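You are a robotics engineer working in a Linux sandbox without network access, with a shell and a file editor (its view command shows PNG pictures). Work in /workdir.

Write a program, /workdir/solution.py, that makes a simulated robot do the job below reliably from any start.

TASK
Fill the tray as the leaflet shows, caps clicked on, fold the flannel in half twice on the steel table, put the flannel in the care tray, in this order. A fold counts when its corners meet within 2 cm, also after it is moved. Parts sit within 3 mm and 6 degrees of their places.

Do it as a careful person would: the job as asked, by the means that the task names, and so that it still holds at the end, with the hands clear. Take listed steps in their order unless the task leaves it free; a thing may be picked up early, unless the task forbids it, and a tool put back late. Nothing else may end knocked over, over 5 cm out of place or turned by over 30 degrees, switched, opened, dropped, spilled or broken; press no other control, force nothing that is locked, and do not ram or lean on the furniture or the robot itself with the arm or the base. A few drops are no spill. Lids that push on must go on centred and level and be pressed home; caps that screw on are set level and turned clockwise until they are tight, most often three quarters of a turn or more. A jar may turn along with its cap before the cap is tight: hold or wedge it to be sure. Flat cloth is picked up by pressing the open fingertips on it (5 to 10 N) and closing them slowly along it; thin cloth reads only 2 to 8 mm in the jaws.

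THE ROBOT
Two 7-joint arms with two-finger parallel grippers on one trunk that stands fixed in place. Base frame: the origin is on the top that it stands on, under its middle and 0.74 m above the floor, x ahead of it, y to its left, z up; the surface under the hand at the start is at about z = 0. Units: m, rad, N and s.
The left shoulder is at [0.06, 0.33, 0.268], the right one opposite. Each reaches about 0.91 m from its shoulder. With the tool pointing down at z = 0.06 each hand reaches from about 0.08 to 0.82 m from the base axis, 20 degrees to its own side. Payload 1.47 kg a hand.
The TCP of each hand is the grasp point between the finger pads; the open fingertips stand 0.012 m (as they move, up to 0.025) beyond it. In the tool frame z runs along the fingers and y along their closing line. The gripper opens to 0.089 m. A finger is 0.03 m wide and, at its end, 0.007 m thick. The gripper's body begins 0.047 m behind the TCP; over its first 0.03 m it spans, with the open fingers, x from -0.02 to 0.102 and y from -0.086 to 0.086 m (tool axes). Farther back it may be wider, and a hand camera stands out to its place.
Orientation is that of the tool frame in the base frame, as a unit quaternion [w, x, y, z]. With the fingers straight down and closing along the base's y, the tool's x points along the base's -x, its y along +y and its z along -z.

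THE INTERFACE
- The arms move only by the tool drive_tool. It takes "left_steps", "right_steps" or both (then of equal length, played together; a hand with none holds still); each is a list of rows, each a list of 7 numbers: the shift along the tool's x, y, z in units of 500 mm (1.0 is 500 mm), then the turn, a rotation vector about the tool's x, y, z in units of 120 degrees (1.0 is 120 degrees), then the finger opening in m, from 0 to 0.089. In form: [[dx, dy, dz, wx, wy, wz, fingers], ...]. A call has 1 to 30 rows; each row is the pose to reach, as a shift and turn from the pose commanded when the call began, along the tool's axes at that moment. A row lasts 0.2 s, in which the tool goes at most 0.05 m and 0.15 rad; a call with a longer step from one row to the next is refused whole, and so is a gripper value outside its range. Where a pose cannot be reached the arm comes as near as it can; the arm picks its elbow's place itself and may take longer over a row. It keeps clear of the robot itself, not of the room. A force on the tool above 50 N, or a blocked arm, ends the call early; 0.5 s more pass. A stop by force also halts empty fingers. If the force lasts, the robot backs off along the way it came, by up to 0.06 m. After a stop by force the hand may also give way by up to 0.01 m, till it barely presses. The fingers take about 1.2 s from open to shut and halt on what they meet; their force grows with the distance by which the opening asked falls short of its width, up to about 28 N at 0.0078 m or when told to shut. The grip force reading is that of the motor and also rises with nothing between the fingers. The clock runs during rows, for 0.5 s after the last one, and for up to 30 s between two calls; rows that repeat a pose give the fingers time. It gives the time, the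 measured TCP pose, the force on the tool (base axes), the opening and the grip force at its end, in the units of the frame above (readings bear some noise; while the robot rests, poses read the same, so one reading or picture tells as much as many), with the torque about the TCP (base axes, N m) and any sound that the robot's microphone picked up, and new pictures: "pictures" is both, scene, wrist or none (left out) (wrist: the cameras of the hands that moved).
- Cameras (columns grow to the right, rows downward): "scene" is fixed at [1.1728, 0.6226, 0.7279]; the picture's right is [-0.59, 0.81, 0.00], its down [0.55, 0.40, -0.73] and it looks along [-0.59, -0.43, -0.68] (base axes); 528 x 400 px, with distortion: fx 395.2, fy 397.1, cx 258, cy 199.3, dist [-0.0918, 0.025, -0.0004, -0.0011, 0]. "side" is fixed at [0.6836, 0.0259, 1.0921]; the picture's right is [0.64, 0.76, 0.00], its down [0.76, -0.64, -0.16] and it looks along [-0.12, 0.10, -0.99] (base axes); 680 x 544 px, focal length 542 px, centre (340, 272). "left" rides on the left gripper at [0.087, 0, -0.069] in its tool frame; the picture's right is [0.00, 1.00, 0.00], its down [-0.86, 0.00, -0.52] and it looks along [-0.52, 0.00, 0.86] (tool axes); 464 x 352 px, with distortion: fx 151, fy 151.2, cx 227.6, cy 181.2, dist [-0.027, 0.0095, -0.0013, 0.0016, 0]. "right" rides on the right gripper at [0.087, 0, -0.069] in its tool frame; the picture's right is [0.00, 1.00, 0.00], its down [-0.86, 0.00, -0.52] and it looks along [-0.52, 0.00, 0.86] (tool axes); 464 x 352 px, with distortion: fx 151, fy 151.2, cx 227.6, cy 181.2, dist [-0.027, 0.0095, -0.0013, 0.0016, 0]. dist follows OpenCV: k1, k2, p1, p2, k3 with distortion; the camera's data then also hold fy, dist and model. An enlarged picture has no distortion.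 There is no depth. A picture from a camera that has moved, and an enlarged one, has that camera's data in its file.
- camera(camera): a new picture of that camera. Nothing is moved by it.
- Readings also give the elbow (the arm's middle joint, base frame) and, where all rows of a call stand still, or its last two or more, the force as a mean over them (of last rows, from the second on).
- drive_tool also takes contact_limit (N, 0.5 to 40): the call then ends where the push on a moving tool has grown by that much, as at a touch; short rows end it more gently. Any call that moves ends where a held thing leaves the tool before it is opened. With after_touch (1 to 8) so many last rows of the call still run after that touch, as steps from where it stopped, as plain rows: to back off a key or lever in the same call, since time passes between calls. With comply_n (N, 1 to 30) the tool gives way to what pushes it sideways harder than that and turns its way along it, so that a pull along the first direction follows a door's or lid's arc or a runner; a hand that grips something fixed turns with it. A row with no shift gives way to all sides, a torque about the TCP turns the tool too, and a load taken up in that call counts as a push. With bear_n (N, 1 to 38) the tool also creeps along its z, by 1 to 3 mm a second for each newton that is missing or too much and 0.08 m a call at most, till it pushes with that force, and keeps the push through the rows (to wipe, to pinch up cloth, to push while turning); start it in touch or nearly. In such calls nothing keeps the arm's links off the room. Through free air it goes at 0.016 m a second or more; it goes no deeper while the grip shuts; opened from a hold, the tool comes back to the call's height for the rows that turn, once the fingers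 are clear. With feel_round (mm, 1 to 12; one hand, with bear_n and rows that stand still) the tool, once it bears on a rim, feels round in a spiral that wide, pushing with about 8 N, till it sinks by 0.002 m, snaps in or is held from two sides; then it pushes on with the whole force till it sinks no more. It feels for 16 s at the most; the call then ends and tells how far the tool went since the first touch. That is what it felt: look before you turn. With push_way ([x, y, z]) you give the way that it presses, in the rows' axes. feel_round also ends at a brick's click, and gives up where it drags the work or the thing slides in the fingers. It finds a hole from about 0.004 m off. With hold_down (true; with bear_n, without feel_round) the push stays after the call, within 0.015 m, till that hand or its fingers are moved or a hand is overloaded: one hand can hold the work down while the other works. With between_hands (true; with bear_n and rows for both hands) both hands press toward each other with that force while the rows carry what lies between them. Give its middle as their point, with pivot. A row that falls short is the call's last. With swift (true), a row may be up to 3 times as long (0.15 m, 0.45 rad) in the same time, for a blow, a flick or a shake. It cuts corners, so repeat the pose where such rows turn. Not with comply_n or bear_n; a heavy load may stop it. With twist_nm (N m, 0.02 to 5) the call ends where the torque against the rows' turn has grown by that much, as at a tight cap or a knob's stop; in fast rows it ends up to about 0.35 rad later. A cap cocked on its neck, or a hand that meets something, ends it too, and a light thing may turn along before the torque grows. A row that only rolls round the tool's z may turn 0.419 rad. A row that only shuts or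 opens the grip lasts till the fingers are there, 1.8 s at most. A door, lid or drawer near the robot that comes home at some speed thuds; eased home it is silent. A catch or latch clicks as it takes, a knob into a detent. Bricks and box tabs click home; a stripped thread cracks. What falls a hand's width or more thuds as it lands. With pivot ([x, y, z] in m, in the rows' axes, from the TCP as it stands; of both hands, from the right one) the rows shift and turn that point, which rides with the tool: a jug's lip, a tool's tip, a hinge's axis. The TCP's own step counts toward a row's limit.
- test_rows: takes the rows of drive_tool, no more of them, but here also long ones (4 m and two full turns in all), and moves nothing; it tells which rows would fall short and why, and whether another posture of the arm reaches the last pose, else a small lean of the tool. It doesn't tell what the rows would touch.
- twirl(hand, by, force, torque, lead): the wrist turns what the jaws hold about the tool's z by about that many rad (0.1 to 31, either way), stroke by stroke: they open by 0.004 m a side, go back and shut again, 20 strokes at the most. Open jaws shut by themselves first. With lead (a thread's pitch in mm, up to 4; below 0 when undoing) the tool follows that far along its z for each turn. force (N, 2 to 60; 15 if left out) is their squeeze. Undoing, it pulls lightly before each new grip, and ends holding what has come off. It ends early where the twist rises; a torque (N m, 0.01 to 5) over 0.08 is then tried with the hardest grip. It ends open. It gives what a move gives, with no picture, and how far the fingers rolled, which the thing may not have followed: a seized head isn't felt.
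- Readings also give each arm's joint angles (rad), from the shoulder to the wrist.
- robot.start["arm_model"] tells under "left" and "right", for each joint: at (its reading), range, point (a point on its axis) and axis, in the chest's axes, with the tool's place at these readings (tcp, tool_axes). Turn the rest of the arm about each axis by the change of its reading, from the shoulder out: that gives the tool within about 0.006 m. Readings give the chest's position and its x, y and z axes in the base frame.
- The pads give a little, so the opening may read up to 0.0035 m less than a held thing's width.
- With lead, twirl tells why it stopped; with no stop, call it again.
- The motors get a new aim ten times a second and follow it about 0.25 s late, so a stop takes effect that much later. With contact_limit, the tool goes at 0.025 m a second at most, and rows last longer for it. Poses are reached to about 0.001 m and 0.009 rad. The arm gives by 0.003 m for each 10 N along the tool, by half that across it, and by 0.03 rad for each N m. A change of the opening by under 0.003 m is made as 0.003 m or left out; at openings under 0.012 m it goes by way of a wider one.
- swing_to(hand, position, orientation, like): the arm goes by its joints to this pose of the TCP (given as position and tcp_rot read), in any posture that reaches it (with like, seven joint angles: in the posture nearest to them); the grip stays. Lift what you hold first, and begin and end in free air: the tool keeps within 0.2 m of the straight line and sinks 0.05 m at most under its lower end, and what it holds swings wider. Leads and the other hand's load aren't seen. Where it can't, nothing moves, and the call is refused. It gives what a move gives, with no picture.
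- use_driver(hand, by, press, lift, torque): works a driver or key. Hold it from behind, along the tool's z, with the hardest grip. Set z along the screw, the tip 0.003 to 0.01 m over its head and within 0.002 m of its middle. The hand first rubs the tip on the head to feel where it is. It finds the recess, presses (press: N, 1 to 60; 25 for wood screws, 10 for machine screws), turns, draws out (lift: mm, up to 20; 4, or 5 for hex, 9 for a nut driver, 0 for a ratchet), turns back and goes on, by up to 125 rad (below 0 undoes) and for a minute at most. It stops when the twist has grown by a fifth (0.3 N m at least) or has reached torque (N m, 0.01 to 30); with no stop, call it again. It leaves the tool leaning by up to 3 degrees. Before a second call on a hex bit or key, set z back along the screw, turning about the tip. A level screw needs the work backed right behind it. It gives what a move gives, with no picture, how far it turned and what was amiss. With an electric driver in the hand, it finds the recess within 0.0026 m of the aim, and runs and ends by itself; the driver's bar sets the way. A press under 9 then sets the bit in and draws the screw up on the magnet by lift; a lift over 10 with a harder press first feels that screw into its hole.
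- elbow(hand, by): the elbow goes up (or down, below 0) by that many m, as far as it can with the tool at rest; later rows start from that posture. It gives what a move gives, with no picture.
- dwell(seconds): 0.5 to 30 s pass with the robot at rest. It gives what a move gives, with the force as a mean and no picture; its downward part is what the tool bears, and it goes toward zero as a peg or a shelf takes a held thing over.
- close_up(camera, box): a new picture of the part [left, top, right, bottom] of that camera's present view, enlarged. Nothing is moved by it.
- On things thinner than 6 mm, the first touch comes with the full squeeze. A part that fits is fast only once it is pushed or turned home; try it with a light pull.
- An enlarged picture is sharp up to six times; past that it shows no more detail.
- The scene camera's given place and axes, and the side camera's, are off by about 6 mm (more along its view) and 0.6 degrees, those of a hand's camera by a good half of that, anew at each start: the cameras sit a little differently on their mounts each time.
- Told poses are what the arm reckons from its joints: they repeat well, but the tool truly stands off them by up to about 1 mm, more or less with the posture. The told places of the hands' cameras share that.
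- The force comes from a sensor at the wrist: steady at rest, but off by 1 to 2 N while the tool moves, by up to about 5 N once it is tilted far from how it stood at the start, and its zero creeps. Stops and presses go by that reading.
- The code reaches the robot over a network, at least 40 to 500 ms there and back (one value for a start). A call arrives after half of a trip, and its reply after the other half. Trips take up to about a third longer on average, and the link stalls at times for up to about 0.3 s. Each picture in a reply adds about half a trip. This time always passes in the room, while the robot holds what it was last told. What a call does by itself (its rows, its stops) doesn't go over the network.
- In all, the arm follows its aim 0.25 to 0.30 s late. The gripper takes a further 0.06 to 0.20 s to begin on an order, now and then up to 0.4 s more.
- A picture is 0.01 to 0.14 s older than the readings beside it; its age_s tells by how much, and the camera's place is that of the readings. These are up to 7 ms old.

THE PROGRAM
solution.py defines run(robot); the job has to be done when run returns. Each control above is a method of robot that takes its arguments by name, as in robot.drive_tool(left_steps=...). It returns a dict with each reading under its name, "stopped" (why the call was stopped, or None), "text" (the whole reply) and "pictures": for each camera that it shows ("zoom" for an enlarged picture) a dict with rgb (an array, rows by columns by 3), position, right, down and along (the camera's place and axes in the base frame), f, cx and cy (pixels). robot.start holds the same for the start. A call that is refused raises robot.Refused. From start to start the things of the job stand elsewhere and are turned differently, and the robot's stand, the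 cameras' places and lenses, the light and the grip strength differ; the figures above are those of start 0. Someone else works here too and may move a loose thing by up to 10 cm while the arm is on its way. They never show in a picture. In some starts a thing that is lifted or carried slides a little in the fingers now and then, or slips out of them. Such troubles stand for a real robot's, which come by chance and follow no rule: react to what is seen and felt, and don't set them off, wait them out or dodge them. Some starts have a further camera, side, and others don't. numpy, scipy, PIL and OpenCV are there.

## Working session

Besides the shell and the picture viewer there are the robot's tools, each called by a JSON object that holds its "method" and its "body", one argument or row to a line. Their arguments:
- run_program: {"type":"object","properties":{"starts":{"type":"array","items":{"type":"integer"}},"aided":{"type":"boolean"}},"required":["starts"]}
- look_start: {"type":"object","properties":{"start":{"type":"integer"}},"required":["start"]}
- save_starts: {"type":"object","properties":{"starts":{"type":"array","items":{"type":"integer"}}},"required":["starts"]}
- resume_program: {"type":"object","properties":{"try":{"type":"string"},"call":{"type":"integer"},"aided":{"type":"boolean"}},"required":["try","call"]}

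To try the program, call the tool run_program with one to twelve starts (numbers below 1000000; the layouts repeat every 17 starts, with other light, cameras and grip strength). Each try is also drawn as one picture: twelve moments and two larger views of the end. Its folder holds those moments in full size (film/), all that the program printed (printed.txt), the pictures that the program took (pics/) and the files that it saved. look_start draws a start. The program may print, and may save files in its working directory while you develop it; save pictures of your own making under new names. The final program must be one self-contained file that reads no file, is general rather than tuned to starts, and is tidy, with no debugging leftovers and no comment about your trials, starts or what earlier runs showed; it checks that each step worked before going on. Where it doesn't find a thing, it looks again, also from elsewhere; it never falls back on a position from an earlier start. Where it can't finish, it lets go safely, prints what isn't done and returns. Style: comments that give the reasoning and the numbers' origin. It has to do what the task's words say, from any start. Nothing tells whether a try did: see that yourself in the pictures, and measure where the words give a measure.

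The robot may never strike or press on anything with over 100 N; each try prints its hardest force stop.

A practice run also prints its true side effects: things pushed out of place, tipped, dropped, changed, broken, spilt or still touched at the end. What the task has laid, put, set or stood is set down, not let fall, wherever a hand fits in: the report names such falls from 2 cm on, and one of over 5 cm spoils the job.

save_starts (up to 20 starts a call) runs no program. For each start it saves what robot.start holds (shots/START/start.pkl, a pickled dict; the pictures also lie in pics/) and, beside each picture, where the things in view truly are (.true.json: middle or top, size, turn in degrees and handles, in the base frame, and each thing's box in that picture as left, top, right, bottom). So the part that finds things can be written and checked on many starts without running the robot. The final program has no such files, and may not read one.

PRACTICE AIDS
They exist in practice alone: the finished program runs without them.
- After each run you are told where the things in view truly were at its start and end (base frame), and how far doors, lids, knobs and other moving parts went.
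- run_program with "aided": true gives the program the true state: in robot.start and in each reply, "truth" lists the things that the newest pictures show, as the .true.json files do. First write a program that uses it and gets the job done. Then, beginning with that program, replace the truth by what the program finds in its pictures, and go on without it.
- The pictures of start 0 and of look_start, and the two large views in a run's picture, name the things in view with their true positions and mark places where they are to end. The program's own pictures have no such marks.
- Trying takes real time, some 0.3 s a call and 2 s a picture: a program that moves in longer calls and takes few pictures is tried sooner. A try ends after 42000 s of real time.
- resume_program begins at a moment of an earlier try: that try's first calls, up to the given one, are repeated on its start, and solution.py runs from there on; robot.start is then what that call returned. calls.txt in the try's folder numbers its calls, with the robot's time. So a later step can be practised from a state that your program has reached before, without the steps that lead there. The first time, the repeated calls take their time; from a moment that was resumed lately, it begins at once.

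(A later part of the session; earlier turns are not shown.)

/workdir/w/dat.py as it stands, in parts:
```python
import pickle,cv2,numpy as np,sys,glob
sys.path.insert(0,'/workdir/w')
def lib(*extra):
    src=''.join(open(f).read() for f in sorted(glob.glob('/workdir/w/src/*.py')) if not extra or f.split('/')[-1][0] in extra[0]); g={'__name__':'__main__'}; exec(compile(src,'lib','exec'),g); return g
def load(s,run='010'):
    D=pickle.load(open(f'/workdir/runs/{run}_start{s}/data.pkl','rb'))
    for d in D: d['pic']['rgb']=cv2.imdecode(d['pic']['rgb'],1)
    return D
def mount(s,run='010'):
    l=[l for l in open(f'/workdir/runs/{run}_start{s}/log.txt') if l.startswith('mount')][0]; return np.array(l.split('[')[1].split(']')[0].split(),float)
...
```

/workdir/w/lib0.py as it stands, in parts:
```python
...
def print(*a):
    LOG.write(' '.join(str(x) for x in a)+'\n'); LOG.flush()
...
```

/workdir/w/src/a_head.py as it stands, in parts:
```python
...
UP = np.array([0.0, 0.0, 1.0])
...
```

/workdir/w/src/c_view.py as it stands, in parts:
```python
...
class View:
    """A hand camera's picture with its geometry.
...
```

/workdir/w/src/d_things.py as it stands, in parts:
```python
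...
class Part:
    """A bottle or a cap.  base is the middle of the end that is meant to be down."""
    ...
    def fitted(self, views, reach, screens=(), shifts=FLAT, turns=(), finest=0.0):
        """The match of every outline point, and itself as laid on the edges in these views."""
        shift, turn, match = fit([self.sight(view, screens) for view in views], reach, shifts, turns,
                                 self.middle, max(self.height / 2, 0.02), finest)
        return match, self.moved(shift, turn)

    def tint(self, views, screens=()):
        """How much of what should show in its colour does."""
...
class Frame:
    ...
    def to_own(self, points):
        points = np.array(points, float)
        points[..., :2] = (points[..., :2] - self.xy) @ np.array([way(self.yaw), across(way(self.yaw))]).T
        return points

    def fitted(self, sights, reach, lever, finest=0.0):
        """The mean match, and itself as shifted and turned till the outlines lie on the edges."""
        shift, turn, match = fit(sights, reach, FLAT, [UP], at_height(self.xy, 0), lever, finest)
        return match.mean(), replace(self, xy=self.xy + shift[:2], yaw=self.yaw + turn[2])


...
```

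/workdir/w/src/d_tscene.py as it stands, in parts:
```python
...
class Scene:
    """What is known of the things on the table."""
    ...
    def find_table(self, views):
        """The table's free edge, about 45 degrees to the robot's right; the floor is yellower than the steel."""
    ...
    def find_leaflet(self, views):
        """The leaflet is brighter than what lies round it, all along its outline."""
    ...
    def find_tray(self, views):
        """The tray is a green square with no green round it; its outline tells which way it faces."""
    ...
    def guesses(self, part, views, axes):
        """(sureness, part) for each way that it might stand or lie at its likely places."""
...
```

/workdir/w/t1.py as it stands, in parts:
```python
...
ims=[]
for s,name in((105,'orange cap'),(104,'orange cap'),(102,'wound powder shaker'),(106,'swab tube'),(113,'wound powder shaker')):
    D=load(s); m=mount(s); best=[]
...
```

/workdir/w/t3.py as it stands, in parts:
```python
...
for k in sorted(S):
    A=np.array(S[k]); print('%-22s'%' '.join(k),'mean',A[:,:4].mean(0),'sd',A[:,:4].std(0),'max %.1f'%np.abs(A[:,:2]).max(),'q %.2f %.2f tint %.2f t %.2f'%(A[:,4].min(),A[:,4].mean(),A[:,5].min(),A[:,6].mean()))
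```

```bash
cd /workdir && cat > w/t5.py <<'E'
import sys,time,collections; sys.path.insert(0,'/workdir/w')
from dat import *
g=lib('abcd'); globals().update({k:v for k,v in g.items() if k!='__name__'})
for s in (103,105):
    D=load(s); m=mount(s); V=[View(d['pic'],(*d['tool'],d['w']),m) for d in D[:9]]; sc=Scene()
    sc.find_table(V[::3]); sc.find_leaflet(V[::3]); sc.find_tray(V)
    for p in (Part('orange','cap'),Part('white','cap')):
        for q,x in sorted(sc.guesses(p,V,[UP]),key=lambda o:-o[0])[:4]: print(s,x,round(q,2),x.base,'table',sc.table.to_own(x.base),'tint %.2f'%x.tint(V),len(x.fitted(V,.002)[0]))
    if s==103:
        d=[d for d in D if d.get('part')=='orange cap'][0]; v=View(d['pic'],(*d['tool'],d['w']),m); p=Part('orange','cap',np.array([.402,-.063,0]))
        for ax in (UP,-UP):
            q,x=replace(p,axis=ax,base=p.middle-.013*ax).fitted([v],.012); q,x=x.fitted([v],.002); print(x.middle*1000,q.mean(),(q-.2).sum(),x.tint([v]))
E
python3 w/t5.py; cat w/cl1.py | cut -c1-260
```

```text
103 orange cap 0.3 [0.78 0.29 0.  ] table [0.75 0.08 0.  ] tint 0.68 587
103 orange cap 0.24 [ 0.4  -0.07  0.  ] table [0.23 0.1  0.  ] tint 0.48 462
103 orange cap 0.23 [0.29 0.9  0.  ] table [0.85 0.86 0.  ] tint 0.44 192
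103 orange cap 0.16 [0.73 0.84 0.  ] table [1.11 0.5  0.  ] tint 0.42 228
103 white cap 0.57 [0.48 0.06 0.  ] table [0.38 0.14 0.  ] tint 0.74 685
103 white cap 0.21 [ 0.1  -0.35  0.  ] table [-0.18  0.11  0.  ] tint 0.79 330
103 white cap 0.2 [0.76 0.35 0.  ] table [0.79 0.14 0.  ] tint 0.54 658
103 white cap 0.2 [0.76 0.35 0.  ] table [0.79 0.14 0.  ] tint 0.54 658
[399.19 -65.88  13.  ] 0.3844496 17.338259 0.74485755
[398.81 -65.62  13.  ] 0.2907764 11.256274 0.97326106
105 orange cap 0.41 [0.41 0.04 0.  ] table [0.32 0.16 0.  ] tint 0.98 500
105 orange cap 0.25 [0.77 0.54 0.  ] table [0.93 0.26 0.  ] tint 0.75 581
105 orange cap 0.24 [0.73 0.84 0.  ] table [1.11 0.5  0.  ] tint 0.61 269
105 orange cap 0.2 [0.17 0.87 0.  ] table [0.74 0.92 0.  ] tint 0.41 97
105 white cap 0.49 [0.32 0.17 0.  ] table [0.34 0.32 0.  ] tint 0.66 240
105 white cap 0.18 [0.18 0.88 0.  ] table [0.75 0.92 0.  ] tint 0.47 137
105 white cap 0.18 [ 0.1  -0.35  0.  ] table [-0.18  0.11  0.  ] tint 0.72 330
105 white cap 0.16 [0.18 0.88 0.  ] table [0.75 0.91 0.  ] tint 0.53 150
import pickle
N=None; DATA=[]; SHOTS=[]
un=lambda x:x/np.linalg.norm(x)
U=e2(rad(45)); V=e2(rad(135))
def nearyaw(b,h,P,yaw,mod=2*np.pi,off=0):
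    az=b.az(h,P)+off; return az+(yaw-az+mod/2)%mod-mod/2
def swivel(m,q):
    x,R,P,A=fk(m,q); s=np.array([.06,.33,.268]); a=P[4]-s; a/=np.linalg.norm(a); e=P[3]-s; e-=a*(e@a)
    up=np.array([0,0,1.])-a*a[2]; up/=np.linalg.norm(up); return round(np.degrees(np.arctan2(e@np.cross(up,a),e@up)))
def sw(b): return swivel(b.r.start['arm_model']['left'],b.last['left_joint angles'])
PARK=[*UV(.02,-.5),.25,rad(0),0,0,.06]
def prep(b):
    m=b.r.start['arm_model']['left']
    b.go({'left':[[N,N,.37,N,N,N,.06],[.58,.30,.33,rad(-45),0,0,N],[.66,.33,.25,rad(-45),0,0,N]],'right':[[N,N,.3,N,N,N,N],PARK,PARK]})
    q,e=ik(m,'left',b.p('left'),rad(-45),0,0,-.9)
    try: b.note(b.r.swing_to(hand='left',position=b.p('left').tolist(),orientation=quat(Rof(rad(-45))),like=q.tolist()))
    except b.r.Refused as e: print('refused',e)
    print('swivel',sw(b)); b.cam('left'); I=np.array(b.truth['care tray inside']['top']); k=0
    for n,t in list(b.truth.items()):
        if n.endswith('cap') and toUV(t['centre'])[0]<.44:
            P=t['centre'][:2]; y=b.az('left',P); Q=I[:2]+UV(.085,-.07+.036*k); k+=1
            b.go({'left':[[*P,.13,y,0,0,.06],[*P,.028,y,0,0,.06]]}); b.grip('left',0)
            b.go({'left':[[*P,.13,y,0,0,0],[*Q,.13,rad(-45),0,0,0],[*Q,.034,N,0,0,0]]}); b.grip('left',.06); b.to('left',z=.14)
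    print('prep done',b.last['t'],sw(b))
def OC(b): return np.array(b.truth['flannel']['own_corners'])
def save(p,tag): cv2.imwrite(f'v_{len(SHOTS):02d}_{tag}.png',p['rgb'][:,:,::-1]); SHOTS.append(tag)
def rep(b,tag):
    oc=OC(b); print(tag,'t',round(b.last['t']),'uvz',(1000*np.c_[toUV(oc),oc[:,2]]).round().astype(int).tolist(),b.truth['flannel']['lies_open'],b.truth['flannel']['top_z'],'w',b.last['left_width'],b.last['right_width'],'sw',sw(b))
def shot(b,tag,C,r=.2):
    save(b.look('scene',np.array(C,float),r),tag); rep(b,tag)
def wshot(b,h,tag,r=.05):
    p=b.look(h,b.p(h)+b.R(h)@[0,0,.025],r); save(p,tag); keep(b,tag,p,h); return p
def keep(b,tag,p,h):
    DATA.append(dict(tag=tag,pic=p,h=h,p=b.p(h),R=b.R(h),truth=b.truth['flannel'])); pickle.dump(DATA,open('data.pkl','wb'))
def top(b,tag,C,H=.33,r=.22):
    "left camera over C, right hand parked"
    y=nearyaw(b,'left',C,rad(-45))
    b.go({'left':[[N,N,max(.13,b.p('left')[2]),N,N,N,N],campose_to([*C[:2],H],y,rad(15),.089)],'right':[[N,N,max(.13,b.p('right')[2]),N,N,N,N],PARK]})
    p=b.look('left',[*C[:2],0],r); save(p,tag); keep(b,tag,p,'left'); rep(b,tag); return p
def teal(p):
    L=np.log(cv2.GaussianBlur(p['rgb'].astype(np.float32),(0,0),.8)+8); return L[...,1]-.65*L[...,0]-.35*L[...,2]
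def bisector(p,c,r=.04):
    g=np.dstack(np.meshgrid(np.arange(-r,r,.001),np.arange(-r,r,.001))); X=np.dstack([g+c[:2],np.full(g.shape[:2],c[2])]); uv=proj(p,X).astype(np.float32)
    m=(cv2.remap(teal(p),uv[...,0],uv[...,1],1)>.3)&(np.linalg.norm(g,axis=2)<r); d=g[m].mean(0); return np.arctan2(d[1],d[0])
def pinch(b,hs,w0,f=7,pin=None):
    "pin: hand -> base direction toward the finger that stays still"
    b.note(b.r.drive_tool(**{h+'_steps':[[0,0,0,0,0,0,w0]]*3 for h in hs},bear_n=f)); t=b.last['t']; z=[b.p(h)[2].round(4) for h in hs]
    ws=list(np.linspace(w0,0,int(w0/.004)+1)[1:]); rows={}
    for h in hs:
        d=b.R(h).T@[*pin[h],0] if pin else np.zeros(3)
        rows[h+'_steps']=[[*(d*(w0-w)/2/.5).tolist(),0,0,0,float(w)] for w in ws+[0]]; b.w[h]=0
    r=b.note(b.r.drive_tool(**rows,bear_n=f))
    print('pinch',r['stopped'],'dt',round(b.last['t']-t,1),'z0',z,[(h,b.last[h+'_width'],(1000*toUV(b.p(h))).round(),b.p(h)[2].round(4),b.F(h)[2]) for h in hs])
def site(b):
    T=b.truth['steel table']; vmin=toUV(T['top'])[1]-.345; tr=b.truth['care tray']; a=rad(tr['yaw'])
    um=min(toUV(np.array(tr['centre'][:2])+i*.125*e2(a)+j*.1375*e2(a+np.pi/2))[0] for i in(-1,1) for j in(-1,1))
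    return min(um-.175,.24),vmin+.185
def release(b,hs,w=.05):
    b.go({h:[[N,N,N,N,N,N,w]] for h in hs},hold=1)
def flatten(b,i,j,p):
    oc=OC(b)
    if toUV(oc[i])[0]<toUV(oc[j])[0]: i,j=j,i
    st={}; pin={}; fin={}
    for h,k,a1 in (('left',i,rad(180)),('right',j,rad(90))):
        a=bisector(p,oc[k]); P=oc[k][:2]+.015*e2(a); pin[h]=e2(a)
        da=wrap(a1-a); y=nearyaw(b,h,P,a+np.pi/2+da/2,np.pi)-da/2; fin[h]=y+da
        st[h]=[[*P,.15,y,0,0,.06],[*P,oc[k][2]+.033,y,0,0,.06]]; print(h,k,'bis',np.degrees([a,y,y+da]).round())
    b.go(st); pinch(b,SH,.06); wshot(b,'left','pinchL'); wshot(b,'right','pinchR')
    u,v=site(b)
    def go(pts,**kw):
        return b.go({'left':[[*UV(u+hw,v),z,fin['left'],0,0,0] for hw,v,z in pts],'right':[[*UV(u-hw,v),z,fin['right'],0,0,0] for hw,v,z in pts]},**kw)
    b.go({h:[[N,N,.2,N,N,N,N]] for h in SH},step=.035)
    go([(.115,v+.15,.37)],step=.035); shot(b,'hang',[*UV(u,v+.15),.2])
    if min(b.last['left_width'],b.last['right_width'])<.0008: print('lost')
    go([(.16,v+.15,.37)],step=.005,contact_limit=2); hw=np.linalg.norm(b.p('left')-b.p('right'))/2-.003; print('hw',hw,b.F('left'),b.F('right'))
    go([(hw,v+.2,.37)],step=.03); shot(b,'taut',[*UV(u,v+.2),.2])
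    go([(hw,v+.17,.32),(hw,v-.07,.08),(hw,v-.135,.04)],step=.035); shot(b,'laid',[*UV(u,v),.02])
    release(b,SH); return top(b,'flat',UV(u,v))
```

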